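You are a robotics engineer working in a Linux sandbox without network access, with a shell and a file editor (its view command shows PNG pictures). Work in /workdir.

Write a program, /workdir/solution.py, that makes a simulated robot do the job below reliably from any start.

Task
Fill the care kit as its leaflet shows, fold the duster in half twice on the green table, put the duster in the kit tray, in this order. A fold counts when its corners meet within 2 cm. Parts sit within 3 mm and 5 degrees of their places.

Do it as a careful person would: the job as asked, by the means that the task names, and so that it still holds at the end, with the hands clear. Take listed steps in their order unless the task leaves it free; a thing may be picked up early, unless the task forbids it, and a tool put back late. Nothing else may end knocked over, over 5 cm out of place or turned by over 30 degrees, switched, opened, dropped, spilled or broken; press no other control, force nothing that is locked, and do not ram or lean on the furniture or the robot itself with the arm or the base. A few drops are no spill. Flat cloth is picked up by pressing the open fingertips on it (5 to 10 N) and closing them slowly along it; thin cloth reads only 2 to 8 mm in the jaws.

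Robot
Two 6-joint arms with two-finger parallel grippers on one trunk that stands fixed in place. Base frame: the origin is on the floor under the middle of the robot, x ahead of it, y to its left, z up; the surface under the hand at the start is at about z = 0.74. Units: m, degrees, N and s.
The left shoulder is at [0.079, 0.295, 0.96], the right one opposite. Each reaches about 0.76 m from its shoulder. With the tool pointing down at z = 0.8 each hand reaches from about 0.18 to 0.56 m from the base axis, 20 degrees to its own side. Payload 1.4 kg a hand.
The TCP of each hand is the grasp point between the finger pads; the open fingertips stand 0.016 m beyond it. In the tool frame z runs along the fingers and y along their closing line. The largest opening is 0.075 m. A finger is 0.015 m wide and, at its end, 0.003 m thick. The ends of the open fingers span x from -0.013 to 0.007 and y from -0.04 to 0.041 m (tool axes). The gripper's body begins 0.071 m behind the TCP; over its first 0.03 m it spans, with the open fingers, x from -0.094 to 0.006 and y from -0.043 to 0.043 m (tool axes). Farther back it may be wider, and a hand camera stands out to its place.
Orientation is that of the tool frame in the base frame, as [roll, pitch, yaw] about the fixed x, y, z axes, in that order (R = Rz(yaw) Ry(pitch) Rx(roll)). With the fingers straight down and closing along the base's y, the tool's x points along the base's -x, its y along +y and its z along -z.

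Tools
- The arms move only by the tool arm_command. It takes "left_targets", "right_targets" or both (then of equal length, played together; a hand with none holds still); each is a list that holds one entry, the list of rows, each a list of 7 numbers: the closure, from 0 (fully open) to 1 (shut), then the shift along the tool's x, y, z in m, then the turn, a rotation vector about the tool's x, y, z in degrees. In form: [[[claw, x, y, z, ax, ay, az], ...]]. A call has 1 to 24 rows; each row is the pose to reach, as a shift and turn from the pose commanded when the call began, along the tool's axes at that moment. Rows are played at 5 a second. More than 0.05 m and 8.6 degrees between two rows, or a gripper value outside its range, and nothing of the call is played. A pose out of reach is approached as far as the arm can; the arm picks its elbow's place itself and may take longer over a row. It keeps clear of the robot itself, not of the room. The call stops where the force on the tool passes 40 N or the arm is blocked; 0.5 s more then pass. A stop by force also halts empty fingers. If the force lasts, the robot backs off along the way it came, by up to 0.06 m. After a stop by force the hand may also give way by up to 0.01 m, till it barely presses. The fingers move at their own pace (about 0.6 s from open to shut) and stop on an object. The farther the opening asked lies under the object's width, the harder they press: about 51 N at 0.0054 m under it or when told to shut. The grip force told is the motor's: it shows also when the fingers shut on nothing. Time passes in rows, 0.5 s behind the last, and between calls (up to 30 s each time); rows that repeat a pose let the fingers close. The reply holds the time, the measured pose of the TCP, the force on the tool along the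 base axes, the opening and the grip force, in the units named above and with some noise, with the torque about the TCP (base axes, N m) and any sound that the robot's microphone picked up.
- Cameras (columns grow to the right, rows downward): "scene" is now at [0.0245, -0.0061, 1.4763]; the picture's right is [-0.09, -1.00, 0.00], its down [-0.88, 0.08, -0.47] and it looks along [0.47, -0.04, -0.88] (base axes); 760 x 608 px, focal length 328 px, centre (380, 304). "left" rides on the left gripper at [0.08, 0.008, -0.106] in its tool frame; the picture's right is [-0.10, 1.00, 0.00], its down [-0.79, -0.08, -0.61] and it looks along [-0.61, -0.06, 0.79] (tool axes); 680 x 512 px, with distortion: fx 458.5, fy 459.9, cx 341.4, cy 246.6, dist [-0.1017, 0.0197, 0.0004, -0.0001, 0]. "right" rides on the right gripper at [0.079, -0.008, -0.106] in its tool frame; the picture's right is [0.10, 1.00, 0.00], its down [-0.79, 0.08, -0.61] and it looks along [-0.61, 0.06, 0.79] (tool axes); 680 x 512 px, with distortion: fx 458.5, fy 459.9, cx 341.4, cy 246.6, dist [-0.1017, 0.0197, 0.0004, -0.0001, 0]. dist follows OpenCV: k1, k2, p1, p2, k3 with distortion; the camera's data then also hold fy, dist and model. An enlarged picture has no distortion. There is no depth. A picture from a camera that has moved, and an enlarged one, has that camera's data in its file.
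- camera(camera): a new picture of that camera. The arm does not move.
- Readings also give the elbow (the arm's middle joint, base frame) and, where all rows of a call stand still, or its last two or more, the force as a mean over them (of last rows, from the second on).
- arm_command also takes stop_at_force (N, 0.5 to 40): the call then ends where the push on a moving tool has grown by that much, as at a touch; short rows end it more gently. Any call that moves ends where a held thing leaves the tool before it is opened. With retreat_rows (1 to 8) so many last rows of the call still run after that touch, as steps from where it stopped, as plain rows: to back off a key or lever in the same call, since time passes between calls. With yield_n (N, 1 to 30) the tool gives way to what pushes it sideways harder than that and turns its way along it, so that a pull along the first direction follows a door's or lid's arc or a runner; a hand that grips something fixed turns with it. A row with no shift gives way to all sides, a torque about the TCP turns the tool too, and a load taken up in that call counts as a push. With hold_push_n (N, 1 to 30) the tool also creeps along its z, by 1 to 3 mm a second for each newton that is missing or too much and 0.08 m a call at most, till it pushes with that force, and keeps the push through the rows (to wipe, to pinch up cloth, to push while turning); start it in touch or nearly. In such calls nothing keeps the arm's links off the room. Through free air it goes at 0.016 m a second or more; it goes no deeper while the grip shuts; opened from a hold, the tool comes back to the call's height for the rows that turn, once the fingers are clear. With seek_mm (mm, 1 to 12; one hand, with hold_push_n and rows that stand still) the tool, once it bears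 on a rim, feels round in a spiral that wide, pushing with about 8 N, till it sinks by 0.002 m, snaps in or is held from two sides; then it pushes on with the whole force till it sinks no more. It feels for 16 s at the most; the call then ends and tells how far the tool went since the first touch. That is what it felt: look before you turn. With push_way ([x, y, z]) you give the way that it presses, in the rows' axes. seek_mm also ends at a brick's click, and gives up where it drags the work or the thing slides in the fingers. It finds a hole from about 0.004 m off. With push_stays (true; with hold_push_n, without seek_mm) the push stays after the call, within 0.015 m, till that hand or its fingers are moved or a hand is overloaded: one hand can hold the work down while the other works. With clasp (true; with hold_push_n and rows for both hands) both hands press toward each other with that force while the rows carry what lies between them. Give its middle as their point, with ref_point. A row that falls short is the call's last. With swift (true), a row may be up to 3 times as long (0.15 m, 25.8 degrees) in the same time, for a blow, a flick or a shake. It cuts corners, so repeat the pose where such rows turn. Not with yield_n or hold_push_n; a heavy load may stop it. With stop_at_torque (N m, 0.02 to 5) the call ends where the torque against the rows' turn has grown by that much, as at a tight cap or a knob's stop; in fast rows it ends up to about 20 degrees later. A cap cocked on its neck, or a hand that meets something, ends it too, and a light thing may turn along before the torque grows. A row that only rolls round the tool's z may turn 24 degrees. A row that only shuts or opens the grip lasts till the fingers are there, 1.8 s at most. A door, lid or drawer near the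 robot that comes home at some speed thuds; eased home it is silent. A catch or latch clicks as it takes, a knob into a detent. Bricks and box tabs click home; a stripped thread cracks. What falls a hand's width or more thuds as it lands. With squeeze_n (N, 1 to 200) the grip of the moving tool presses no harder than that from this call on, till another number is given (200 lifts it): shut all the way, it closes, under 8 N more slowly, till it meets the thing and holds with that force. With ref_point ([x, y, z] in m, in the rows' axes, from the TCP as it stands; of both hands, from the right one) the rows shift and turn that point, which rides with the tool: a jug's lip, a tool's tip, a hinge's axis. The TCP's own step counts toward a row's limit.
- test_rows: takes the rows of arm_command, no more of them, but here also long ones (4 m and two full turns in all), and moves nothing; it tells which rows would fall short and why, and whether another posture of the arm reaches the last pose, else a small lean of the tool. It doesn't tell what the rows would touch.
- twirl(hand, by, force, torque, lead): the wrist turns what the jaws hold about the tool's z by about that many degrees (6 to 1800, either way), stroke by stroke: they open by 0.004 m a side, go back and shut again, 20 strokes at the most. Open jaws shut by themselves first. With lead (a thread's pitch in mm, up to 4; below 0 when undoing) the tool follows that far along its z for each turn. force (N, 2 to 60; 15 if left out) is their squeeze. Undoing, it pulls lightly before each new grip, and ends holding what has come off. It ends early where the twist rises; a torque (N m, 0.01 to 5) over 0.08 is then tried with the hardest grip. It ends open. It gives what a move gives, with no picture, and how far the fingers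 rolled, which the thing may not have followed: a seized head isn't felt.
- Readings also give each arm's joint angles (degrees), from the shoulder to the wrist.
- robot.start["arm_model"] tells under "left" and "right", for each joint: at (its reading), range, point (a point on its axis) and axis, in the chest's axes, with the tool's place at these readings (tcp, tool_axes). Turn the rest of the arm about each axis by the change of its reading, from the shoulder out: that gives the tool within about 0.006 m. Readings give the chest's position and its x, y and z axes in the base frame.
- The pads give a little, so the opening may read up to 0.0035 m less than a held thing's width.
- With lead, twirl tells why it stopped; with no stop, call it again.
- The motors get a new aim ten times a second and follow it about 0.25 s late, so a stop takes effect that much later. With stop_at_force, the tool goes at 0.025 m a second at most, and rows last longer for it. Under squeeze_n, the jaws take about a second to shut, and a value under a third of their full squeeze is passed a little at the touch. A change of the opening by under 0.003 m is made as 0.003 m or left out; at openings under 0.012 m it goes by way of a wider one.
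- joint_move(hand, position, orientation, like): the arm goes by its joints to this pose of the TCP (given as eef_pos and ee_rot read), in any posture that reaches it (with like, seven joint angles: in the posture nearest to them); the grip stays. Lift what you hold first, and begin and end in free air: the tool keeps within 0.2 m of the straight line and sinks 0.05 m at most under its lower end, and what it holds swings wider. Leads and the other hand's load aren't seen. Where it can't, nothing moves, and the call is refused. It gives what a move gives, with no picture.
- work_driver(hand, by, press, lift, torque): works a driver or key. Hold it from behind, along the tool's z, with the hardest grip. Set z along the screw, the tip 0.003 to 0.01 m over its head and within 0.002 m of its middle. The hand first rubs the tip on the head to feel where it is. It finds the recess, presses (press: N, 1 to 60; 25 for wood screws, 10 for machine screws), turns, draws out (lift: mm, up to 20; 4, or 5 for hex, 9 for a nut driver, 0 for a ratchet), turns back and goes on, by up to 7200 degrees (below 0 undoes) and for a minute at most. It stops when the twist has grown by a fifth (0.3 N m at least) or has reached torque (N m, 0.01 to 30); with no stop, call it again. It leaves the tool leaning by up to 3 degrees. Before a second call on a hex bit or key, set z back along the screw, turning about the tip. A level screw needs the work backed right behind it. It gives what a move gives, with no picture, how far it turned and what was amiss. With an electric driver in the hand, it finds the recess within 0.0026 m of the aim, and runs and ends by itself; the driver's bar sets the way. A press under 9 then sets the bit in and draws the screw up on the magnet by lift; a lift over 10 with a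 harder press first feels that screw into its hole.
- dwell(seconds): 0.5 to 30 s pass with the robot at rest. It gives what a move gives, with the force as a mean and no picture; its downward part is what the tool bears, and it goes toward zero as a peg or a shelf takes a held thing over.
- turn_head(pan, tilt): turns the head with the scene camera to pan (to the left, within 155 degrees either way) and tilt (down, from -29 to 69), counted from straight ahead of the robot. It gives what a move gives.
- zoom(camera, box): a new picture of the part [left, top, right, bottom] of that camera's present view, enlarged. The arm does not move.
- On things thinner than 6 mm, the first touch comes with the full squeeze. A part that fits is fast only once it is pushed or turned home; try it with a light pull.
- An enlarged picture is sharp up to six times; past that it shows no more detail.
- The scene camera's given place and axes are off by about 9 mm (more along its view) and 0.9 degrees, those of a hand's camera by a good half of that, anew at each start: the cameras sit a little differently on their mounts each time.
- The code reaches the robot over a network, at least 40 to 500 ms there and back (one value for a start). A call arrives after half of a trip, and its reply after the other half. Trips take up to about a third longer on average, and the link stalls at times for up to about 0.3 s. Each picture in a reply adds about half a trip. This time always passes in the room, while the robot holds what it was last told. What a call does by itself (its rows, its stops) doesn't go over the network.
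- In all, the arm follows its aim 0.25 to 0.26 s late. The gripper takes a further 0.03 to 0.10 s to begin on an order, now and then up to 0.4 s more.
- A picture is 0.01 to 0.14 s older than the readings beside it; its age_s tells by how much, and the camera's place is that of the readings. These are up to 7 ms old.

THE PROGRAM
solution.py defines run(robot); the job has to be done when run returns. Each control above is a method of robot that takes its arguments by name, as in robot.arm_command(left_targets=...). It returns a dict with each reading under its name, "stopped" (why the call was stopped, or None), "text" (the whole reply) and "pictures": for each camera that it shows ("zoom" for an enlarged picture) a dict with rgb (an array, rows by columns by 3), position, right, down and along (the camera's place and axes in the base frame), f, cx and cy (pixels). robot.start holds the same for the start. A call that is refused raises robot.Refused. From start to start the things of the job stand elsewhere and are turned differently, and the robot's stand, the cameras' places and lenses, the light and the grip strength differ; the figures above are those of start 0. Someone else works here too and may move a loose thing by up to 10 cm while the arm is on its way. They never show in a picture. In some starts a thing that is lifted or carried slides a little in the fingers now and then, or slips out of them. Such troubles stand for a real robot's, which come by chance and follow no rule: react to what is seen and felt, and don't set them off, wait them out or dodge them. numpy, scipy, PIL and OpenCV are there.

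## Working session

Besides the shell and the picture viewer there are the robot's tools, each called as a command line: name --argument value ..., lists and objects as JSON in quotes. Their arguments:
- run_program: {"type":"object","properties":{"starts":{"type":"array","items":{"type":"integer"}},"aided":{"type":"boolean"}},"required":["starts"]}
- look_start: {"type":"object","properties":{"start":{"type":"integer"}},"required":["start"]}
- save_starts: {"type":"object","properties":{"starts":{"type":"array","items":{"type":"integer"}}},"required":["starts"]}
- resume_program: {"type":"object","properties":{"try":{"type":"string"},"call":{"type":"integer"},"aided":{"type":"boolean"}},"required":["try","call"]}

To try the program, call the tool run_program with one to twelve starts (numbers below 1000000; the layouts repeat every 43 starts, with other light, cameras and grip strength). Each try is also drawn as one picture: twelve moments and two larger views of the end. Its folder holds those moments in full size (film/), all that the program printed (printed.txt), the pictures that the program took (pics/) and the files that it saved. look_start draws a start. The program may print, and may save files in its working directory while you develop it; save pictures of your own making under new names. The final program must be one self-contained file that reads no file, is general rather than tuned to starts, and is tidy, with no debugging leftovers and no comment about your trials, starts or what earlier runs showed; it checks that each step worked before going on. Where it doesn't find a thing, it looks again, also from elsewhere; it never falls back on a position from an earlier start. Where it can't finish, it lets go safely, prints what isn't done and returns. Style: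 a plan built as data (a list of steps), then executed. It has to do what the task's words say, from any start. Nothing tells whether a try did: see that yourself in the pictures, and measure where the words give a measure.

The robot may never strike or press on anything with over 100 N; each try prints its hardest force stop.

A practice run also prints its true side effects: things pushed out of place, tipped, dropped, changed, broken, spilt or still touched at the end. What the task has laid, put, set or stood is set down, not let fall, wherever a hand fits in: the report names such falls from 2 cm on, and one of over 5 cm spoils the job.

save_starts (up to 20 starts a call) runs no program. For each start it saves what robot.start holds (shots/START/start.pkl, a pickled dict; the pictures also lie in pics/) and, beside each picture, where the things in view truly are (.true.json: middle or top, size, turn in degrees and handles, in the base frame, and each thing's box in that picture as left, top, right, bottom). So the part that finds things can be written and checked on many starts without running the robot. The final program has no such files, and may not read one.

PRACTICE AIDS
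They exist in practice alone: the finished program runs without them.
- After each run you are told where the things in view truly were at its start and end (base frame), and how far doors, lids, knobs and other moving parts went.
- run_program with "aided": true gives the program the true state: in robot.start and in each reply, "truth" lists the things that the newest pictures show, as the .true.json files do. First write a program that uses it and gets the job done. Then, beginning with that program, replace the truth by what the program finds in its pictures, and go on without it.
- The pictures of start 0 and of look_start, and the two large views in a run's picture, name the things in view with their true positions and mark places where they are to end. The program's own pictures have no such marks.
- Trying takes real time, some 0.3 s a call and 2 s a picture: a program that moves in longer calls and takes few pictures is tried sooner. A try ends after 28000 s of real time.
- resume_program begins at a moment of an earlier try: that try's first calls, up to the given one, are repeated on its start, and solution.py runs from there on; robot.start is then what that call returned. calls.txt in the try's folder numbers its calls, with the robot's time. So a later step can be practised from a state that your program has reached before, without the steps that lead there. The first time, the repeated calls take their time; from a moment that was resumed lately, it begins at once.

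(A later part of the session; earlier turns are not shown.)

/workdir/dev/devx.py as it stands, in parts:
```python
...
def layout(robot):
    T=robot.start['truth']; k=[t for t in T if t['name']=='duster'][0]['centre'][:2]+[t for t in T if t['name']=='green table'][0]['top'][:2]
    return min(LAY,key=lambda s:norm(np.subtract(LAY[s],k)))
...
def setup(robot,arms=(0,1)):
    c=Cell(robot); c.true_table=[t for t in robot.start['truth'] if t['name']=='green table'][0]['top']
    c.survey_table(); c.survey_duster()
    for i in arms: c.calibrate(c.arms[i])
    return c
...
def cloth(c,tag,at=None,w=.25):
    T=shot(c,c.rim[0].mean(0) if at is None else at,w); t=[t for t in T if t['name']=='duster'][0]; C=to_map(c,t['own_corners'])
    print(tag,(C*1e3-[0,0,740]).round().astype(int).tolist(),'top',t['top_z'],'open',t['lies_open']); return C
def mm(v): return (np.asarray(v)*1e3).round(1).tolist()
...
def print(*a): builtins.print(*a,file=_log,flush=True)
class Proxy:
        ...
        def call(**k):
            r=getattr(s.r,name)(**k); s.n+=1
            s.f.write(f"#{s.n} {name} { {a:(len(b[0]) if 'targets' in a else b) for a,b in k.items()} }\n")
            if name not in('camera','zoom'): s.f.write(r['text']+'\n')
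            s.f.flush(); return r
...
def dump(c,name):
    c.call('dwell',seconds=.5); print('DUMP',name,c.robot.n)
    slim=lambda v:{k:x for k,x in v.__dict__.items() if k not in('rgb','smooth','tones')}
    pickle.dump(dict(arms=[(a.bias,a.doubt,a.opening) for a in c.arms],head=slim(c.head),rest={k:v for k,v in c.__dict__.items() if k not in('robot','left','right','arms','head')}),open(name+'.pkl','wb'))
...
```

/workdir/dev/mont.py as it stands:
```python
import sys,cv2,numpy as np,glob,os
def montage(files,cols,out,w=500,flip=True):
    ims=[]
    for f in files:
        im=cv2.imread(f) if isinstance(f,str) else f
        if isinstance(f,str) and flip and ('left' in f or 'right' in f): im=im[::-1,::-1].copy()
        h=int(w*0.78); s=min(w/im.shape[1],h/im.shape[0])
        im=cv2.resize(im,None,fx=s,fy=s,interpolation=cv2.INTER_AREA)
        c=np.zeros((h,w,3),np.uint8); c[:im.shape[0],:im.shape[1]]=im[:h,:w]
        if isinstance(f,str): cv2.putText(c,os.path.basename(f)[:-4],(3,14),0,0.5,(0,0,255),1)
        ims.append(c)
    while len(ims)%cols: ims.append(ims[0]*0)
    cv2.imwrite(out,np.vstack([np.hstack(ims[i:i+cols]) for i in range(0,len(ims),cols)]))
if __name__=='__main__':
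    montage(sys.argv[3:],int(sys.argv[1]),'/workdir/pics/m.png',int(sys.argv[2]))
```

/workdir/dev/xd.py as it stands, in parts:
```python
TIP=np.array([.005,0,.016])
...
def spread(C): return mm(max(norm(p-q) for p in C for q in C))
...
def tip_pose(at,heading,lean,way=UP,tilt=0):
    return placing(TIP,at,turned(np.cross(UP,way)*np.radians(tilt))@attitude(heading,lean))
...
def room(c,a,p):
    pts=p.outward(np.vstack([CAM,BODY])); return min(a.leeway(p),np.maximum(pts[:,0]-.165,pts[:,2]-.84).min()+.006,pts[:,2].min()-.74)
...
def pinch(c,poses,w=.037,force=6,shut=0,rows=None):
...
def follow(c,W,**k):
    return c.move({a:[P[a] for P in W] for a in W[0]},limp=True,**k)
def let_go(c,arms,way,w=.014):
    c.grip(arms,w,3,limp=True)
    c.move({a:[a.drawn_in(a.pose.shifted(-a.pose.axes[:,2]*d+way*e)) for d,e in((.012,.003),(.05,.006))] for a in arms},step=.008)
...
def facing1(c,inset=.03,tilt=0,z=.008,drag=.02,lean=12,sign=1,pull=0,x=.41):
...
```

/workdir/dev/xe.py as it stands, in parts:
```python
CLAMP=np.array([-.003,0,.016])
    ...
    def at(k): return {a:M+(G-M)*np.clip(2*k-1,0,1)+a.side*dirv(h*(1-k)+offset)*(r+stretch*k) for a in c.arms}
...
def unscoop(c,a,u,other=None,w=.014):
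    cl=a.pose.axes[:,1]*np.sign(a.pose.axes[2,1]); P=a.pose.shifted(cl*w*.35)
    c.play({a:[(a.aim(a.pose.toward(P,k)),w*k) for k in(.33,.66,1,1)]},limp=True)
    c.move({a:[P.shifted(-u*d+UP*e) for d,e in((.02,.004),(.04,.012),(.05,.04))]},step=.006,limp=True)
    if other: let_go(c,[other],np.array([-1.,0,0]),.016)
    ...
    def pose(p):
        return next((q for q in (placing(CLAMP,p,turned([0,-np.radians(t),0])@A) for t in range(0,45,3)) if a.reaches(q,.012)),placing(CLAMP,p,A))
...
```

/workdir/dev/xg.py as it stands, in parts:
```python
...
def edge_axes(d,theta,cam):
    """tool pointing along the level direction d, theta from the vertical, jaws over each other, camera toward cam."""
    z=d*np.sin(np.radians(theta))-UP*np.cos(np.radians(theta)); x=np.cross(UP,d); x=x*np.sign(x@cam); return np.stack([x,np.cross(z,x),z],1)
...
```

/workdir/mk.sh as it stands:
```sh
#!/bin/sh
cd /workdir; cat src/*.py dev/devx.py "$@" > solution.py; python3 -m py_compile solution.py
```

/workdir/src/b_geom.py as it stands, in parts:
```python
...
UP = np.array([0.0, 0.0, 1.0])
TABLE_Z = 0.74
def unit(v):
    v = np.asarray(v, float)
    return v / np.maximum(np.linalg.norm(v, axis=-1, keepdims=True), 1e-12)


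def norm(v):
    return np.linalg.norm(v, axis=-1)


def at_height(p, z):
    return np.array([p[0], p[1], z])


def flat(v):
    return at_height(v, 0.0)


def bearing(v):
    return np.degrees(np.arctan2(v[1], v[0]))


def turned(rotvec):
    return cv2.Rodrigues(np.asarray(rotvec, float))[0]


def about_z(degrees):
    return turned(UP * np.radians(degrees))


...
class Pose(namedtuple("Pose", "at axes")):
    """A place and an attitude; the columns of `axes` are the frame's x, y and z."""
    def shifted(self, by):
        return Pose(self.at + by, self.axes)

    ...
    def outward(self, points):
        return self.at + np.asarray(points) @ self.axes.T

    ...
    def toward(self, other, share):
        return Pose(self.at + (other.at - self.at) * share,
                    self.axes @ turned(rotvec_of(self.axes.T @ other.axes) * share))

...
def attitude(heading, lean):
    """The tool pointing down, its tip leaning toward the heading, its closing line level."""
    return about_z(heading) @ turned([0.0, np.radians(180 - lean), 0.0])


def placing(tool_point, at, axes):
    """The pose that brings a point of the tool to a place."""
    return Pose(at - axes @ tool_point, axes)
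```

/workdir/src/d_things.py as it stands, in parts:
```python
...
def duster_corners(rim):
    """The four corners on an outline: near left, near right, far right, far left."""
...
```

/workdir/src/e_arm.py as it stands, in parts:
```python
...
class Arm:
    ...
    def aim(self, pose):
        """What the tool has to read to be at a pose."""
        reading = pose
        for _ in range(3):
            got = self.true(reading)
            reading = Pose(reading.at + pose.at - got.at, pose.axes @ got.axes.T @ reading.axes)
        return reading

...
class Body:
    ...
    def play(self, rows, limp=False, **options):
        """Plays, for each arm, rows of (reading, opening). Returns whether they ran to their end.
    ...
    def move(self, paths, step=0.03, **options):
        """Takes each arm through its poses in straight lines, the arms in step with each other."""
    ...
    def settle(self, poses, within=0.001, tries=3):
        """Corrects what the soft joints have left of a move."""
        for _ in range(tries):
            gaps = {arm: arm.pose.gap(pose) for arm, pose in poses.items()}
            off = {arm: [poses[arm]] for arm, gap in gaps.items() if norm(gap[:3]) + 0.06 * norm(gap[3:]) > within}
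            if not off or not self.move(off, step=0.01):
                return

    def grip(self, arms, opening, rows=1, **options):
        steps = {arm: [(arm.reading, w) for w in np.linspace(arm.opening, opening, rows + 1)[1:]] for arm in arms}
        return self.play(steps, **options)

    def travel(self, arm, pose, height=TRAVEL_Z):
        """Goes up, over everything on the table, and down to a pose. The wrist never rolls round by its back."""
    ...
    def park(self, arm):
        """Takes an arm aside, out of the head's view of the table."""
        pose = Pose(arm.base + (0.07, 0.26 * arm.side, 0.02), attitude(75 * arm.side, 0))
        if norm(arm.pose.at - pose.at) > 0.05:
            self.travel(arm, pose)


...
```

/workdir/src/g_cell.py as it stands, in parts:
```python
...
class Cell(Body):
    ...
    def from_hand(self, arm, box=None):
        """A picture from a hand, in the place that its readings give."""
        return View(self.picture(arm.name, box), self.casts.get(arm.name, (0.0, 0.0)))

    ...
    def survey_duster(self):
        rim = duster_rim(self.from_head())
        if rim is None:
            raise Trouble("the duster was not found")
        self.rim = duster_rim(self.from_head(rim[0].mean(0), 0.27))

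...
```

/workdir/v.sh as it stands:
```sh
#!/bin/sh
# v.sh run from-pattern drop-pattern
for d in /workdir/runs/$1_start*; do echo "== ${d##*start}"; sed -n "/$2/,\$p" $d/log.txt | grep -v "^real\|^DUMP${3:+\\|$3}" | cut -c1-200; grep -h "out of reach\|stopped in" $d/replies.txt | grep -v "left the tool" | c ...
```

```bash
cd /workdir; ./v.sh 031 '^VAR' 'plan\|corner err'; F=""; for s in 0 8 28; do F="$F $(ls runs/031_start$s/pics/*.png | tail -10 | sed -n '2p;3p;4p;5p;6p;10p')"; done; python3 dev/mont.py 6 330 $F
```

```text
== 0
VAR {'mode': 'F', 'tau': 15}
turned [[568, -2, 1], [247, -28, 1], [242, -28, 2], [562, -6, 1]] top 0.758 open 0.52
 pressed [[0.3, 0.1, -1.9]] ridge [[1.3, 2.9, -2.7]] [0.0515]
arched [[570, 1, 1], [261, -35, 1], [255, -35, 2], [567, -2, 1]] top 0.757 open 0.52
 gath [-2.2, -5.2]
 in [-1.2, -1.6, 1.7] None
 slid [1.1, 2.1, -0.3]
 scooped 0.002 [-0.7, -0.8, -3.2]
 in [2.0, 13.4, 1.7] stopped in row 5 (left hand): the force on the tool passed its limit at 40 N (the readings are from after the stop); the commanded pose is now the measured one
 scooped 0.0018 [-2.3, -1.5, -2.5]
scooped [[580, 17, 11], [270, -39, 1], [264, -39, 2], [577, 18, 24]] top 0.771 open 0.49
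 half 51.9 flap [[34.6, -7.8, -6.3], [31.5, -6.9, 6.7]]
f2 up [[544, 10, 354], [517, 0, 36], [508, -8, 31], [533, 6, 350]] top 1.094 open 0.09
 w 0.002 0.002
f2 half [[383, 7, 134], [476, 0, 1], [466, -19, 1], [372, 4, 138]] top 0.878 open 0.31
f2 near [[517, 10, 58], [479, 0, 1], [466, -19, 1], [508, 8, 65]] top 0.805 open 0.29
 miss [-72.0, -18.0, 0.0]
f2 laid [[509, -9, 12], [479, 0, 1], [466, -19, 1], [506, -12, 23]] top 0.771 open 0.29
 laid SPREAD 46.0 [[19.0, 1.1], [-11.2, 9.6], [-23.9, -8.7], [16.0, -2.0]]
fold2 [[508, -13, 1], [479, 1, 1], [466, -19, 1], [497, -19, 1]] top 0.767 open 0.3
SPREAD 42.3 [[20.5, -0.4], [-8.7, 13.1], [-21.4, -6.1], [9.6, -6.6]]
stopped in row 5 (left hand): the force on the tool passed its limit at 40 N (the readings are from after the stop); the commanded
== 20
VAR {'mode': 'N', 'stroke': 0.016, 'pull': 0.014}
turned [[622, -29, 1], [302, -49, 1], [296, -50, 2], [613, -32, 1]] top 0.757 open 0.52
 pressed [[-0.3, 0.6, -1.1]] ridge [[0.4, 2.0, -0.9]] [0.0582]
arched [[615, -34, 1], [297, -46, 1], [292, -46, 2], [608, -36, 2]] top 0.757 open 0.52
 gath [-4.8, -3.7]
 in [-1.1, 1.4, 0.7] None
 slid [-0.8, 0.3, -1.1]
 scooped 0.0019 [1.5, -0.4, -0.8]
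 in [-1.2, -1.6, 2.0] None
 scooped 0.0 [0.9, 0.6, -1.3]
scooped [[599, -43, 1], [278, -46, 1], [286, -41, 15], [584, -48, 1]] top 0.769 open 0.51
 half 52.8 flap [[-45.1, -29.4, -18.8], [-37.1, -24.4, -4.8]]
f2 up [[493, -37, 1], [299, 24, 29], [294, -46, 334], [275, -57, 67]] top 1.075 open 0.16
 w 0.0019 0.0
f2 half [[493, -37, 1], [313, 29, 1], [475, -56, 97], [340, -69, 19]] top 0.855 open 0.25
f2 near [[493, -37, 1], [313, 30, 1], [373, -63, 29], [346, -94, 25]] top 0.795 open 0.22
 miss [107.7, -51.4, 0.0]
f2 laid [[493, -37, 1], [310, 29, 1], [394, -95, 5], [357, -112, 18]] top 0.778 open 0.23
 laid SPREAD 194.2 [[104.1, 16.8], [-78.7, 82.6], [5.8, -40.8], [-31.2, -58.6]]
fold2 [[493, -37, 1], [310, 29, 1], [395, -96, 2], [356, -116, 11]] top 0.779 open 0.24
SPREAD 194.2 [[104.1, 18.1], [-78.6, 83.8], [6.8, -40.5], [-32.3, -61.4]]
== 26
VAR {'mode': 'D', 'tau': 35}
turned [[629, -66, 1], [310, -90, 1], [296, -80, 2], [615, -69, 2]] top 0.757 open 0.52
 pressed [[-0.8, -0.6, -1.2]] ridge [[0.6, 1.8, -1.2]] [0.0518]
arched [[621, -71, 1], [300, -86, 1], [289, -74, 2], [606, -73, 2]] top 0.757 open 0.53
 gath [-9.8, -6.7]
 in [0.9, 1.8, 2.0] None
 slid [-0.8, -1.1, -3.0]
 scooped 0.0 [0.3, 0.1, 1.2]
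 in [-0.5, -0.7, 1.9] None
 scooped 0.0 [0.8, 0.7, -0.4]
scooped [[621, -71, 1], [298, -84, 1], [287, -68, 1], [603, -75, 1]] top 0.757 open 0.52
 half 46.4 flap [[-32.2, -38.6, -20.8], [-43.4, -22.7, -20.8]]
f2 up [[621, -71, 1], [298, -84, 1], [287, -68, 1], [603, -75, 1]] top 0.757 open 0.52
 w 0.0 0.0
f2 half [[621, -71, 1], [298, -84, 1], [287, -68, 1], [603, -75, 1]] top 0.757 open 0.52
f2 near [[621, -71, 1], [298, -84, 1], [287, -68, 1], [603, -75, 1]] top 0.757 open 0.52
 miss [352.4, 1.8, 0.0]
f2 laid [[621, -71, 1], [298, -84, 1], [287, -68, 1], [603, -75, 1]] top 0.757 open 0.52
 laid SPREAD 334.1 [[168.7, 3.3], [-154.2, -9.2], [-165.3, 6.7], [150.8, -0.9]]
fold2 [[621, -71, 1], [298, -84, 1], [287, -68, 1], [603, -75, 1]] top 0.757 open 0.53
SPREAD 334.1 [[168.7, 3.3], [-154.2, -9.2], [-165.3, 6.7], [150.8, -0.9]]
left hand out of reach, approached as far as the arm can: row 2 (row 2: joint 6 at its end (1 is at the shoulder); short by 0.02 m
== 28
VAR {'mode': 'F', 'tau': 25, 'stroke': 0.028, 'pull': 0.012}
turned [[577, -21, 1], [258, -44, 1], [252, -45, 2], [570, -21, 2]] top 0.757 open 0.52
 pressed [[0.8, 0.9, -1.5]] ridge [[3.6, 5.5, -2.0]] [0.047]
arched [[579, -14, 1], [275, -52, 1], [268, -52, 2], [578, -17, 1]] top 0.756 open 0.52
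 gath [-2.5, -8.3]
 in [-0.2, -0.5, 2.2] None
 slid [1.7, 1.8, 0.2]
 scooped 0.0 [-0.4, -0.3, -2.6]
 in [-0.1, -0.3, 1.3] None
 scooped 0.0 [-1.1, 2.2, -6.1]
scooped [[589, -1, 1], [278, -53, 1], [272, -53, 1], [586, 0, 4]] top 0.756 open 0.52
 half 52.8 flap [[31.4, -13.5, -16.9], [28.4, -12.5, -13.9]]
f2 up [[589, -1, 1], [278, -53, 1], [272, -53, 1], [586, 0, 4]] top 0.756 open 0.52
 w 0.0 0.0
f2 half [[589, -1, 1], [278, -53, 1], [272, -53, 1], [586, 0, 4]] top 0.756 open 0.52
f2 near [[589, -1, 1], [278, -53, 1], [272, -53, 1], [586, 0, 4]] top 0.756 open 0.52
 miss [-343.5, -51.9, 0.0]
f2 laid [[589, -1, 1], [278, -53, 1], [272, -53, 1], [586, 0, 4]] top 0.756 open 0.52
 laid SPREAD 321.2 [[157.8, 25.5], [-153.3, -26.0], [-159.3, -26.0], [154.8, 26.5]]
fold2 [[589, -1, 1], [278, -53, 1], [272, -53, 1], [586, 0, 4]] top 0.756 open 0.52
SPREAD 321.2 [[157.8, 25.5], [-153.3, -26.0], [-159.3, -26.0], [154.8, 26.5]]
== 30
VAR {'mode': 'N'}
turned [[615, 33, 1], [296, 14, 1], [291, 14, 2], [610, 32, 2]] top 0.756 open 0.52
 pressed [[-0.2, 0.2, -1.5]] ridge [[0.9, 1.4, -1.1]] [0.0525]
arched [[605, 26, 1], [291, 19, 1], [286, 19, 2], [600, 26, 2]] top 0.757 open 0.52
 gath [-4.7, -4.7]
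 in [-1.8, -0.3, 1.2] None
 slid [-0.1, -1.5, -1.8]
 scooped 0.0015 [1.3, 2.3, -0.5]
 in [0.2, -1.1, 3.1] None
 scooped 0.0 [-0.9, 6.4, -11.2]
scooped [[605, 25, 1], [285, 26, 1], [284, 38, 24], [599, 25, 2]] top 0.766 open 0.52
 half 55.1 flap [[-33.3, -22.5, -19.1], [-34.3, -10.5, 3.9]]
f2 up [[516, 47, 1], [275, 72, 19], [304, 23, 334], [362, -47, 49]] top 1.074 open 0.2
 w 0.0015 0.0
f2 half [[516, 47, 1], [307, 92, 1], [477, 41, 112], [408, 8, 1]] top 0.854 open 0.28
f2 near [[516, 47, 1], [308, 92, 1], [358, 18, 48], [408, 8, 1]] top 0.79 open 0.26
 miss [159.2, -30.3, 0.0]
f2 laid [[516, 47, 1], [308, 92, 1], [374, -9, 26], [408, 8, 0]] top 0.774 open 0.26
 laid SPREAD 213.2 [[114.9, 12.2], [-93.4, 57.9], [-27.7, -43.7], [6.2, -26.5]]
fold2 [[516, 47, 1], [308, 92, 1], [373, -11, 24], [408, 8, 1]] top 0.773 open 0.26
SPREAD 213.2 [[115.2, 12.7], [-93.1, 58.4], [-28.5, -45.2], [6.4, -26.0]]
stopped in row 4 (left hand): the force on the tool passed its limit at 43 N (the readings are from after the stop); the commanded
== 8
VAR {'mode': 'F', 'tau': 0, 'stroke': 0.016}
turned [[569, -22, 1], [249, -47, 1], [244, -46, 1], [561, -24, 2]] top 0.758 open 0.52
 pressed [[0.7, 1.4, -1.0]] ridge [[2.7, 4.1, -1.1]] [0.0585]
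arched [[571, -18, 1], [260, -52, 1], [254, -51, 1], [568, -19, 1]] top 0.757 open 0.52
 gath [-2.3, -7.4]
 in [1.4, -22.8, 30.5] None
 slid [-27.6, -27.0, 21.2]
 scooped 0.0255 [-28.0, -27.2, 16.6]
 in [1.1, 3.8, 0.3] None
 scooped 0.0018 [-1.8, -3.3, -5.3]
scooped [[572, -19, 1], [260, -52, 1], [254, -51, 1], [568, -21, 3]] top 0.765 open 0.51
 half 63.4 flap [[56.3, 1.7, -34.0], [52.3, -0.2, -32.0]]
f2 up [[512, 173, 239], [567, 64, 5], [529, 52, 1], [541, 176, 231]] top 1.083 open 0.12
 w 0.0 0.0018
f2 half [[376, 190, 10], [550, 53, 1], [520, 60, 1], [413, 171, 17]] top 0.871 open 0.28
f2 near [[434, 198, 30], [550, 53, 1], [520, 60, 1], [429, 166, 19]] top 0.799 open 0.24
 miss [74.1, -126.5, 0.0]
f2 laid [[504, 188, 1], [553, 51, 1], [522, 58, 0], [481, 162, 4]] top 0.783 open 0.25
 laid SPREAD 144.9 [[-11.1, 72.8], [38.2, -63.5], [7.2, -56.3], [-34.2, 46.9]]
fold2 [[505, 188, 1], [552, 51, 1], [522, 58, 1], [481, 162, 4]] top 0.783 open 0.25
SPREAD 144.2 [[-10.1, 72.8], [37.2, -63.5], [7.2, -56.3], [-34.2, 46.9]]
right hand out of reach, approached as far as the arm can: row 4 (row 4: the arm can't take that pose from this posture; short by 
right hand out of reach, approached as far as the arm can: row 1 (row 1: the arm can't take that pose from this posture; short by 
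right hand out of reach, approached as far as the arm can: row 1 (row 1: the arm can't take that pose from this posture; short by 
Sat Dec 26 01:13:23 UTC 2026
```

View /workdir/pics/m.png

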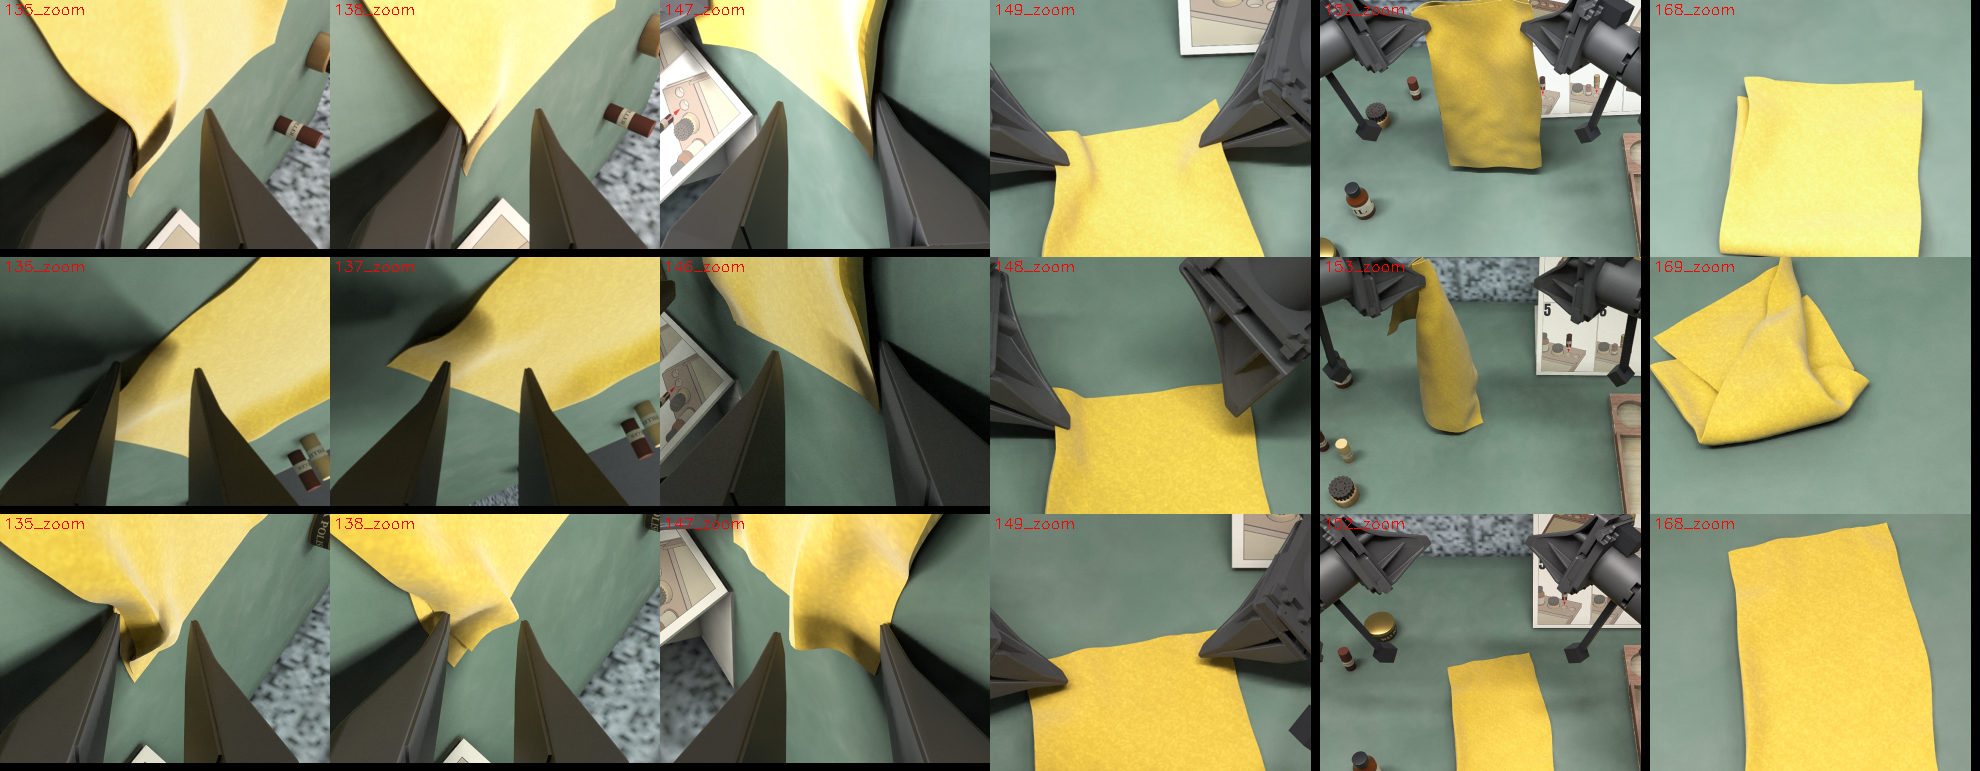

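```bash
cd /workdir
cat > dev/xh.py <<'E'
def feasible(c,a,point,at,A,H,share):
    """attitude as near as the arm can to share of the way from A to H, tips tilted forward if need be"""
    opts=sorted((abs(share-k)*60+t,k,t) for k in np.arange(share,-.01,-.1) for t in (0,8,16,24,32,40))
    P=[placing(point,at,turned(-Y*np.radians(t))@Pose(at,A).toward(Pose(at,H),k).axes) for _,k,t in opts]
    return next((p for p in P if room(c,a,p)>.012),None) or max(P,key=lambda p:room(c,a,p))
def trace(c,lift=.05,head=60,theta=45,w=.045,depth=.024,enter=.035,stop=.022,gap=.003,back=.015,lower=.03,ll=30,il=.022,ic=.014):
    R,Lf=c.right,c.left; c.survey_duster(); K=duster_corners(c.rim); K=K[np.argsort(K[:,1])]; end=K[:2][np.argsort(K[:2,0])]; n=unit(flat(K[2:].mean(0)-end.mean(0))); Cl,O=(at_height(p,TABLE_Z) for p in end); u=unit(O-Cl)
    C=cloth(c,'strip',(Cl+O)/2,.14); print(' corner err',mm(O-C[1])[:2],'edge',mm(norm(O-Cl)))
    PL=tip_pose(Cl+n*il+u*ic,bearing(-n),ll); pinch(c,{Lf:PL},w=.037)
    PL=PL.shifted(UP*lift-u*back); c.move({Lf:[PL]},step=.008,limp=True); c.settle({Lf:PL},tries=1); D=cloth(c,'ramp',(Cl+O)/2,.14)
    d=about_z(head-90)@n; A=edge_axes(d,theta,-XX); th=np.radians(theta); c.grip([R],w)
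    low=lambda p:placing(CLAMP,at_height(p+d*w/2*np.cos(th),TABLE_Z+gap+(w/2+.0035)*np.sin(th)),A)
    E=Cl+u*(ic-back+enter); P=low(E+n*depth); out=P.shifted(-d*.045)
    c.travel(R,out.shifted(UP*.04),height=.84); c.move({R:[out]},step=.015); c.settle({R:out},tries=2); c.from_hand(R,(130,60,550,376))
    c.move({R:[P,P]},step=.008); c.from_hand(R,(130,60,550,376)); cloth(c,'entered',(Cl+O)/2,.14)
    Q=low(O-u*(stop+back)+n*depth); QL=PL.shifted(-UP*(lift-lower))
    c.move({R:[Q,Q],Lf:[QL,QL]},step=.008,limp=True); print(' traced',mm(R.pose.at-Q.at),c.stopped); c.from_hand(R,(130,60,550,376)); D=cloth(c,'traced',(Cl+O)/2,.14)
    T=Q.shifted(-d*w/2*np.cos(th)*.7); c.play({R:[(R.aim(Q.toward(T,k)),w*(1-k)) for k in np.linspace(0,1,8)[1:]]+[(R.aim(T),0)]*2},limp=True)
    D=cloth(c,'clamped',(Cl+O)/2,.14); tip=R.pose.outward(CLAMP); print(' w',R.width,Lf.width,'flap',mm(D[1]-tip),mm(D[2]-tip),'span',mm(tip-Lf.pose.outward(TIP))); return theta
def s_lay(c,theta,pull=.003,Lh=.303,land=(.03,.008),skew=0.,over=.175,lean=70):
    R,Lf=c.right,c.left; pt={R:CLAMP,Lf:TIP}; A={a:a.pose.axes for a in c.arms}; at={a:a.pose.outward(pt[a]) for a in c.arms}; M=at_height((at[R]+at[Lf])/2,TABLE_Z); half=norm(at[R]-at[Lf])/2+pull
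    H={R:turned(-XX*np.radians(50))@A[R],Lf:attitude(-90,lean)}
    def poses(y,z,k): return {a:feasible(c,a,pt[a],np.array([M[0]-a.side*half,y,TABLE_Z+z-a.side*skew*min(1,z/.15)]),A[a],H[a],k) for a in c.arms}
    Y0=M[1]-.02; W=[poses(M[1]+y,z,k) for y,z,k in((0,.05,.1),(.02,.10,.45),(.03,.16,1),(.02,.24,1),(-.02,Lh+.012,1))]
    V=[poses(Y0+y,z,1) for y,z in((land[0],Lh-land[1]),(.11,Lh-.10))]; mid=np.array([M[0],Y0+.09,TABLE_Z])
    print(' plan',[min(round(room(c,a,p)*1e3) for a,p in Q.items()) for Q in W+V])
    follow(c,W,step=.025); c.call('dwell',seconds=1); D=cloth(c,'f2 up',mid+UP*.15,.22); print(' w',R.width,Lf.width,'hang pair',mm(D[0]-D[3]))
    follow(c,V,step=.015); D=cloth(c,'f2 landed',mid+UP*.05,.18); Y0=(D[0]+D[3])[1]/2; print(' free pair',mm(D[0]-D[3])); mid[1]=Y0+.08
    V=[poses(Y0+y,z,k) for y,z,k in((over+.01,Lh-over-.02,.9),(.13,.095,.7),(.09,.075,.5),(.055,.045,.3))]
    follow(c,V,step=.014); D=cloth(c,'f2 near',mid,.14); last=poses(Y0+.02,.016,0)
    miss=flat(D[[0,3]].mean(0)-(last[R].outward(CLAMP)+D[[1,2]].mean(0)-R.pose.outward(CLAMP))); print(' miss',mm(miss)); miss=np.clip(miss,-.04,.04)
    follow(c,[{a:p.shifted(miss) for a,p in Q.items()} for Q in (poses(Y0+.03,.025,.1),last,last)],step=.008); C=cloth(c,'f2 laid',mid,.14); print(' laid SPREAD',spread(C),mm((C-C.mean(0))[:,:2]))
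    unscoop(c,R,unit(flat(R.pose.axes[:,2]))); let_go(c,[Lf],np.zeros(3))
    c.move({R:[R.pose.shifted([0,-.04,.05])],Lf:[Lf.pose.shifted([0,.05,.03])]}); c.park(Lf); c.park(R); C=cloth(c,'fold2',mid,.14); print('SPREAD',spread(C),mm((C-C.mean(0))[:,:2])); return C
E
cat > dev/x19.py <<'E'
def experiment(robot):
    s=layout(robot); i=[0,8,30,26,20,28].index(s)
    J,K=[(dict(),dict()),(dict(head=45,lift=.06),dict(skew=-.008)),(dict(head=80,lift=.04,depth=.028),dict(land=(.015,.008))),(dict(lift=.07,lower=.05,back=.025,enter=.045,w=.055),dict(skew=.008)),(dict(head=50,lift=.035,lower=.02,enter=.03,w=.04),dict()),(dict(head=65,lift=.05,lower=.05,depth=.03,gap=.006),dict(land=(.015,.008),skew=-.008))][i]
    c=setup(robot); facing1(c,tilt=30,sign=-1,inset=.025,lean=16,pull=.004,drag=.04,x=.175); dump(c,'fold1'); print('VAR',J,K)
    th=trace(c,**J); dump(c,'traced')
    if c.right.width>.001 and c.left.width>.001: s_lay(c,th,**K); dump(c,'fold2')
E
./mk.sh dev/xd.py dev/xe.py dev/xf.py dev/xg.py dev/xh.py dev/x19.py
```

```text
(no output)
```

run_program --starts '[0,8,30,26,20,28]' --aided true

```text
start 0: the program ran to its end; ended at 212 s after 125 calls; force stops 2, the hardest at 40 N; side effects: none; picture: runs/032_start0/film.png
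truly, at the start (base frame, m): polish tin middle [0.356, 0.335, 0.755], turned 120.0 degrees; oil bottle middle [0.445, 0.283, 0.779], turned 68.0 degrees; buffing brush middle [0.637, 0.288, 0.759], turned 42.0 degrees; filler stick middle [0.701, 0.227, 0.765], turned -64.0 degrees; filler stick middle [0.264, 0.264, 0.765], turned -78.0 degrees; duster middle [0.423, 0.032, 0.74], its own corners [[0.253, 0.196, 0.741], [0.262, -0.128, 0.741], [0.585, -0.125, 0.741], [0.576, 0.198, 0.741]], 100% lying open; green table top [0.535, -0.02, 0.74], turned -90.0 degrees; kit tray top [0.389, -0.286, 0.745], turned -90.0 degrees; kit tray middle [0.43, -0.286, 0.753], turned -90.0 degrees
truly, at the end (base frame, m): polish tin middle [0.356, 0.335, 0.755], turned 120.0 degrees; oil bottle middle [0.445, 0.283, 0.779], turned 68.0 degrees; buffing brush middle [0.637, 0.288, 0.759], turned 42.0 degrees; filler stick middle [0.701, 0.227, 0.765], turned -64.0 degrees; filler stick middle [0.264, 0.264, 0.765], turned -78.0 degrees; duster middle [0.387, -0.029, 0.749], its own corners [[0.465, -0.157, 0.741], [0.451, -0.022, 0.769], [0.437, -0.036, 0.785], [0.457, -0.097, 0.741]], 28% lying open; green table top [0.535, -0.02, 0.74], turned -90.0 degrees; kit tray top [0.389, -0.287, 0.745], turned -90.0 degrees

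start 8: the program ran to its end; ended at 224 s after 125 calls; force stops 3, the hardest at 50 N; side effects: none; picture: runs/032_start8/film.png
truly, at the start (base frame, m): polish tin middle [0.301, 0.248, 0.755], turned 179.0 degrees; oil bottle middle [0.621, 0.328, 0.779], turned 78.0 degrees; buffing brush middle [0.386, 0.275, 0.759], turned 40.0 degrees; filler stick middle [0.478, 0.333, 0.765], turned -32.0 degrees; filler stick middle [0.456, 0.285, 0.765], turned -167.0 degrees; duster middle [0.434, 0.024, 0.74], its own corners [[0.269, 0.193, 0.741], [0.268, -0.131, 0.741], [0.591, -0.137, 0.741], [0.592, 0.186, 0.741]], 100% lying open; green table top [0.535, -0.02, 0.74], turned -90.0 degrees; kit tray top [0.389, -0.286, 0.745], turned -90.0 degrees; kit tray middle [0.43, -0.286, 0.753], turned -90.0 degrees
truly, at the end (base frame, m): polish tin middle [0.301, 0.248, 0.755], turned 179.0 degrees; oil bottle middle [0.621, 0.328, 0.779], turned 78.0 degrees; buffing brush middle [0.386, 0.275, 0.759], turned 40.0 degrees; filler stick middle [0.478, 0.333, 0.765], turned -32.0 degrees; filler stick middle [0.456, 0.285, 0.765], turned -167.0 degrees; duster middle [0.356, -0.047, 0.754], its own corners [[0.396, -0.098, 0.741], [0.285, -0.007, 0.747], [0.279, -0.082, 0.745], [0.397, -0.123, 0.741]], 22% lying open; green table top [0.535, -0.02, 0.74], turned -90.0 degrees; kit tray top [0.429, -0.269, 0.745], turned -91.0 degrees

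start 30: the program ran to its end; ended at 234 s after 124 calls; force stops 0; side effects: none; picture: runs/032_start30/film.png
truly, at the start (base frame, m): polish tin middle [0.379, 0.441, 0.755], turned -51.0 degrees; oil bottle middle [0.397, 0.304, 0.779], turned 178.0 degrees; buffing brush middle [0.605, 0.307, 0.759], turned 144.0 degrees; filler stick middle [0.347, 0.27, 0.765], turned -53.0 degrees; filler stick middle [0.492, 0.451, 0.765], turned -105.0 degrees; duster middle [0.452, 0.068, 0.74], its own corners [[0.27, 0.22, 0.741], [0.301, -0.102, 0.741], [0.623, -0.078, 0.741], [0.592, 0.244, 0.741]], 100% lying open; green table top [0.535, 0.03, 0.74], turned -90.0 degrees; kit tray top [0.389, -0.236, 0.745], turned -90.0 degrees; kit tray middle [0.43, -0.236, 0.753], turned -90.0 degrees
truly, at the end (base frame, m): polish tin middle [0.379, 0.441, 0.755], turned -51.0 degrees; oil bottle middle [0.397, 0.304, 0.779], turned 178.0 degrees; buffing brush middle [0.605, 0.307, 0.759], turned 144.0 degrees; filler stick middle [0.347, 0.27, 0.765], turned -53.0 degrees; filler stick middle [0.492, 0.451, 0.765], turned -105.0 degrees; duster middle [0.38, -0.044, 0.751], its own corners [[0.389, -0.08, 0.741], [0.277, 0.051, 0.752], [0.467, -0.131, 0.774], [0.484, -0.103, 0.741]], 29% lying open; green table top [0.535, 0.03, 0.74], turned -90.0 degrees; kit tray top [0.401, -0.238, 0.745], turned -91.0 degrees

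start 26: the program ran to its end; ended at 262 s after 125 calls; force stops 2, the hardest at 40 N; side effects: none; picture: runs/032_start26/film.png
truly, at the start (base frame, m): polish tin middle [0.307, 0.231, 0.755], turned -177.0 degrees; oil bottle middle [0.482, 0.204, 0.779], turned -85.0 degrees; buffing brush middle [0.605, 0.262, 0.759], turned 98.0 degrees; filler stick middle [0.368, 0.268, 0.765], turned -46.0 degrees; filler stick middle [0.535, 0.211, 0.765], turned -162.0 degrees; duster middle [0.427, -0.013, 0.74], its own corners [[0.267, 0.161, 0.741], [0.256, -0.162, 0.741], [0.579, -0.18, 0.741], [0.59, 0.143, 0.741]], 100% lying open; green table top [0.535, -0.07, 0.74], turned -90.0 degrees; kit tray top [0.389, -0.336, 0.745], turned -90.0 degrees; kit tray middle [0.43, -0.336, 0.753], turned -90.0 degrees
truly, at the end (base frame, m): polish tin middle [0.307, 0.231, 0.755], turned -177.0 degrees; oil bottle middle [0.482, 0.204, 0.779], turned -85.0 degrees; buffing brush middle [0.605, 0.262, 0.759], turned 98.0 degrees; filler stick middle [0.368, 0.268, 0.765], turned -46.0 degrees; filler stick middle [0.535, 0.211, 0.765], turned -162.0 degrees; duster middle [0.353, -0.011, 0.748], its own corners [[0.342, -0.107, 0.741], [0.264, 0.011, 0.743], [0.404, -0.094, 0.742], [0.451, -0.112, 0.741]], 35% lying open; green table top [0.535, -0.07, 0.74], turned -90.0 degrees; kit tray top [0.389, -0.336, 0.745], turned -90.0 degrees

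start 20: the program ran to its end; ended at 266 s after 125 calls; force stops 2, the hardest at 47 N; side effects: none; picture: runs/032_start20/film.png
truly, at the start (base frame, m): polish tin middle [0.699, 0.158, 0.755], turned 107.0 degrees; oil bottle middle [0.356, 0.321, 0.779], turned -22.0 degrees; buffing brush middle [0.277, 0.382, 0.759], turned -9.0 degrees; filler stick middle [0.501, 0.25, 0.765], turned -168.0 degrees; filler stick middle [0.353, 0.246, 0.765], turned -26.0 degrees; duster middle [0.42, 0.011, 0.74], its own corners [[0.242, 0.168, 0.741], [0.265, -0.155, 0.741], [0.587, -0.139, 0.741], [0.565, 0.183, 0.741]], 100% lying open; green table top [0.535, -0.02, 0.74], turned -90.0 degrees; kit tray top [0.389, -0.286, 0.745], turned -90.0 degrees; kit tray middle [0.43, -0.286, 0.753], turned -90.0 degrees
truly, at the end (base frame, m): polish tin middle [0.699, 0.158, 0.755], turned 107.0 degrees; oil bottle middle [0.356, 0.321, 0.779], turned -22.0 degrees; buffing brush middle [0.277, 0.382, 0.759], turned -9.0 degrees; filler stick middle [0.501, 0.25, 0.765], turned -168.0 degrees; filler stick middle [0.353, 0.246, 0.765], turned -26.0 degrees; duster middle [0.368, -0.018, 0.75], its own corners [[0.396, -0.109, 0.741], [0.279, 0.003, 0.741], [0.471, -0.059, 0.751], [0.4, -0.134, 0.741]], 26% lying open; green table top [0.535, -0.02, 0.74], turned -90.0 degrees; kit tray top [0.427, -0.268, 0.745], turned -94.0 degrees

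start 28: the program ran to its end; ended at 211 s after 123 calls; force stops 1, the hardest at 44 N; side effects: duster is still touched; picture: runs/032_start28/film.png
truly, at the start (base frame, m): polish tin middle [0.632, 0.287, 0.755], turned 166.0 degrees; oil bottle middle [0.336, 0.251, 0.779], turned -75.0 degrees; buffing brush middle [0.282, 0.401, 0.759], turned -177.0 degrees; filler stick middle [0.551, 0.331, 0.765], turned 133.0 degrees; filler stick middle [0.334, 0.373, 0.765], turned -18.0 degrees; duster middle [0.435, 0.049, 0.74], its own corners [[0.238, 0.181, 0.741], [0.303, -0.136, 0.741], [0.621, -0.077, 0.741], [0.556, 0.239, 0.741]], 100% lying open; green table top [0.535, -0.02, 0.74], turned -90.0 degrees; kit tray top [0.389, -0.286, 0.745], turned -90.0 degrees; kit tray middle [0.43, -0.286, 0.753], turned -90.0 degrees
truly, at the end (base frame, m): polish tin middle [0.632, 0.287, 0.755], turned 166.0 degrees; oil bottle middle [0.336, 0.251, 0.779], turned -75.0 degrees; buffing brush middle [0.282, 0.401, 0.759], turned -177.0 degrees; filler stick middle [0.551, 0.331, 0.765], turned 133.0 degrees; filler stick middle [0.334, 0.373, 0.765], turned -18.0 degrees; duster middle [0.152, -0.517, 0.804], its own corners [[0.303, -0.473, 0.74], [0.037, -0.551, 0.742], [0.129, -0.594, 0.975], [0.163, -0.583, 0.686]], 20% lying open; green table top [0.535, -0.02, 0.74], turned -90.0 degrees; kit tray top [0.389, -0.286, 0.745], turned -90.0 degrees
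```

```bash
cd /workdir; ./v.sh 032 '^VAR' 'plan\|^strip\|^entered\|^f2 near\|^f2 laid\|^fold2\|^clamped'
```

```text
== 0
VAR {} {}
 corner err [2.6, -3.0] edge 157.9
 pressed [[2.2, -2.3, 1.7]] shut [[4.3, -7.8, 1.7]] w [0.0013]
ramp [[466, 183, 1], [443, -140, 1], [426, -152, 1], [464, 169, 2]] top 0.797 open 0.51
 traced [-17.6, -0.3, -3.4] None
traced [[463, 187, 1], [467, -116, 1], [452, -134, 10], [461, 173, 2]] top 0.785 open 0.49
 w 0.002 0.0013 flap [43.0, -12.2, -8.3] [25.3, -27.5, 11.7] span [95.0, 4.3, -21.8]
f2 up [[491, -159, 13], [476, -168, 336], [451, -155, 357], [493, -164, 38]] top 1.097 open 0.06
 w 0.002 0.0013 hang pair [-2.1, 6.0, -25.0]
f2 landed [[467, -132, 1], [488, -49, 220], [467, -39, 245], [455, -93, 1]] top 0.985 open 0.17
 free pair [11.7, -38.8, 0.0]
 miss [-15.1, -9.3, 0.0]
 laid SPREAD 136.6 [[17.5, -75.0], [-7.7, 57.6], [-16.3, 34.5], [6.5, -17.1]]
SPREAD 138.6 [[13.9, -78.8], [-2.5, 56.0], [-16.2, 41.7], [4.8, -18.9]]
stopped in row 3 (right hand): the force on the tool passed its limit at 40 N (the readings are from after the stop); the commande
right hand out of reach, approached as far as the arm can: row 7 (row 7: the arm would meet the other arm; short by 0.009 m and 1.
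right hand out of reach, approached as far as the arm can: row 24 (row 24: the arm would meet the other arm; short by 0.008 m and 
== 20
VAR {'head': 50, 'lift': 0.035, 'lower': 0.02, 'enter': 0.03, 'w': 0.04} {}
 corner err [3.4, -3.3] edge 158.3
 pressed [[2.0, -3.2, 1.1]] shut [[3.2, -8.8, 1.3]] w [0.0019]
ramp [[465, 165, 1], [446, -158, 1], [428, -170, 3], [464, 151, 2]] top 0.784 open 0.51
 traced [-92.5, -2.1, 9.0] stopped in row 6 (right hand): the force on the tool passed its limit at 40 N (the readings are from after the stop) (hand on the other arm); the commanded pose is now the m
traced [[465, 165, 1], [436, -157, 1], [420, -161, 12], [464, 151, 2]] top 0.784 open 0.47
 w 0.0017 0.0019 flap [21.3, -32.6, -13.7] [26.3, -18.7, 6.3] span [92.3, -20.6, -19.2]
f2 up [[405, -113, 1], [274, -142, 152], [456, -166, 323], [421, -141, 4]] top 1.074 open 0.11
 w 0.0015 0.0019 hang pair [-15.9, 28.1, -3.0]
f2 landed [[403, -111, 1], [287, -40, 46], [460, -57, 217], [405, -143, 1]] top 0.97 open 0.18
 free pair [-1.9, 32.0, 0.0]
 miss [28.2, -15.2, 0.0]
 laid SPREAD 200.3 [[11.3, -37.3], [-115.2, 64.2], [82.6, 33.4], [21.2, -60.3]]
SPREAD 202.0 [[9.4, -34.3], [-107.2, 78.2], [84.6, 15.4], [13.2, -59.3]]
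right hand out of reach, approached as far as the arm can: row 3 (row 3: the arm would meet the robot's body; short by 0.014 m and
right hand out of reach, approached as far as the arm can: row 1 (row 1: the arm would meet the robot's body; short by 0.006 m and
right hand out of reach, approached as far as the arm can: row 1 (row 1: the arm would meet the robot's body; short by 0.007 m and
== 26
VAR {'lift': 0.07, 'lower': 0.05, 'back': 0.025, 'enter': 0.045, 'w': 0.055} {'skew': 0.008}
 corner err [3.3, -1.7] edge 157.1
 pressed [[1.1, -2.6, -0.5]] shut [[3.0, -8.3, -0.2]] w [0.0016]
ramp [[458, 134, 1], [421, -186, 1], [395, -194, 1], [459, 119, 2]] top 0.829 open 0.47
 traced [-10.9, -1.1, -2.9] None
traced [[458, 134, 1], [448, -159, 1], [436, -159, 1], [459, 119, 2]] top 0.814 open 0.44
 w 0.0018 0.0016 flap [12.6, -27.5, -20.2] [16.4, -5.4, -2.2] span [108.8, 11.7, -33.4]
f2 up [[362, -114, 1], [285, -193, 149], [447, -184, 331], [445, -193, 40]] top 1.084 open 0.11
 w 0.0018 0.0016 hang pair [-82.9, 79.1, -39.0]
f2 landed [[361, -117, 1], [307, -96, 61], [453, -75, 224], [445, -124, 1]] top 0.981 open 0.19
 free pair [-84.1, 7.1, 0.0]
 miss [21.6, -15.7, 0.0]
 laid SPREAD 221.6 [[-28.0, -42.6], [-105.3, 74.6], [53.3, 14.3], [80.0, -46.4]]
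SPREAD 223.8 [[-22.9, -31.8], [-102.2, 85.4], [38.9, -18.1], [86.1, -35.6]]
stopped in row 6 (right hand): the force on the tool passed its limit at 40 N (the readings are from after the stop); the commande
right hand out of reach, approached as far as the arm can: row 11 (row 11: the arm can't take that pose from this posture; short b
stopped in row 9 (left hand): the force on the tool passed its limit at 40 N (the readings are from after the stop) (hand on the o
== 28
VAR {'head': 65, 'lift': 0.05, 'lower': 0.05, 'depth': 0.03, 'gap': 0.006} {'land': (0.015, 0.008), 'skew': -0.008}
 corner err [3.2, -1.8] edge 157.0
 pressed [[1.6, -2.6, 1.4]] shut [[1.6, -7.6, 2.1]] w [0.0017]
ramp [[463, 171, 1], [455, -153, 1], [427, -168, 1], [463, 154, 2]] top 0.8 open 0.51
 traced [-16.6, -2.3, -7.8] None
traced [[447, 161, 1], [467, -149, 11], [447, -134, 5], [448, 143, 2]] top 0.81 open 0.46
 w 0.0022 0.0016 flap [43.2, -37.1, 5.9] [17.3, -17.1, 8.9] span [93.7, 43.8, -41.2]
f2 up [[495, -168, 29], [476, -155, 351], [453, -162, 338], [509, -180, 73]] top 1.095 open 0.07
 w 0.0022 0.0016 hang pair [-14.0, 12.0, -44.0]
f2 landed [[460, -150, 1], [489, -49, 230], [463, -55, 221], [476, -98, 1]] top 0.993 open 0.18
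 free pair [-16.1, -52.0, 0.0]
 miss [-1.2, 11.4, 0.0]
 laid SPREAD 67.1 [[-8.6, -39.2], [6.5, 6.7], [-21.5, 12.8], [23.5, 19.7]]
SPREAD 316.1 [[142.6, 92.3], [-110.6, -47.3], [-31.5, -29.4], [-0.5, -15.5]]
stopped in row 5 (right hand): the force on the tool passed its limit at 44 N (the readings are from after the stop) (hand on the 
== 30
VAR {'head': 80, 'lift': 0.04, 'depth': 0.028} {'land': (0.015, 0.008)}
 corner err [2.6, -4.4] edge 158.2
 pressed [[2.3, -2.1, 3.9]] shut [[3.2, -8.0, 4.0]] w [0.0014]
ramp [[457, 228, 1], [445, -95, 1], [427, -110, 1], [457, 212, 2]] top 0.785 open 0.52
 traced [-19.2, -2.0, -6.0] None
traced [[455, 228, 1], [464, -89, 1], [434, -100, 36], [455, 211, 2]] top 0.78 open 0.51
 w 0.0015 0.0014 flap [19.4, -30.9, -7.6] [-16.6, -29.1, 41.4] span [132.1, 7.9, -25.3]
f2 up [[379, -87, 1], [248, -91, 140], [401, -80, 351], [494, -99, 50]] top 1.091 open 0.13
 w 0.0015 0.0014 hang pair [-115.1, 12.3, -49.0]
f2 landed [[379, -85, 1], [242, 29, 46], [420, 27, 252], [472, -62, 1]] top 0.992 open 0.26
 free pair [-92.9, -22.6, 0.0]
 miss [94.6, -45.6, 0.0]
 laid SPREAD 258.5 [[-15.4, -17.1], [-128.2, 111.2], [63.8, -56.6], [79.7, -37.5]]
SPREAD 264.0 [[-15.2, -14.3], [-128.0, 116.0], [63.1, -64.9], [80.0, -36.8]]
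== 8
VAR {'head': 45, 'lift': 0.06} {'skew': -0.008}
 corner err [2.2, -2.1] edge 156.0
 pressed [[2.5, -3.8, 0.6]] shut [[4.2, -8.5, 0.9]] w [0.0012]
ramp [[463, 163, 1], [441, -160, 1], [421, -172, 1], [461, 149, 2]] top 0.807 open 0.51
 traced [-83.8, -5.3, 13.0] stopped in row 6 (right hand): the force on the tool passed its limit at 44 N (the readings are from after the stop) (hand on the other arm); the commanded pose is now the 
traced [[463, 163, 1], [442, -152, 1], [433, -152, 5], [461, 149, 2]] top 0.807 open 0.47
 w 0.0384 0.0012 flap [58.4, -39.6, -28.4] [52.4, -38.6, -23.4] span [59.6, -7.9, -27.0]
f2 up [[391, -91, 1], [260, -124, 159], [282, -114, 228], [393, -123, 1]] top 1.074 open 0.14
 w 0.0324 0.0012 hang pair [-1.8, 32.0, 0.0]
f2 landed [[391, -91, 1], [256, -118, 154], [277, -109, 222], [395, -121, 1]] top 1.068 open 0.14
 free pair [-3.8, 30.0, 0.0]
 miss [112.1, -101.3, 0.0]
 laid SPREAD 164.4 [[57.2, -16.3], [-57.4, 70.3], [-57.8, -7.7], [58.0, -46.3]]
SPREAD 161.4 [[56.6, -20.8], [-53.9, 70.8], [-60.3, -4.2], [57.5, -45.8]]
stopped in row 4 (right hand): the force on the tool passed its limit at 50 N (the readings are from after the stop) (hand on the 
stopped in row 6 (right hand): the force on the tool passed its limit at 44 N (the readings are from after the stop) (hand on the 
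stopped in row 3 (right hand): the force on the tool passed its limit at 40 N (the readings are from after the stop); the commande
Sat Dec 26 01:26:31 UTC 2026
```

```bash
cd /workdir; F=""; for s in 0 28 26; do F="$F $(ls runs/032_start$s/pics/*.png | tail -13 | sed -n '2p;3p;4p;6p;7p;9p')"; done; python3 dev/mont.py 6 330 $F
```

```text
(no output)
```

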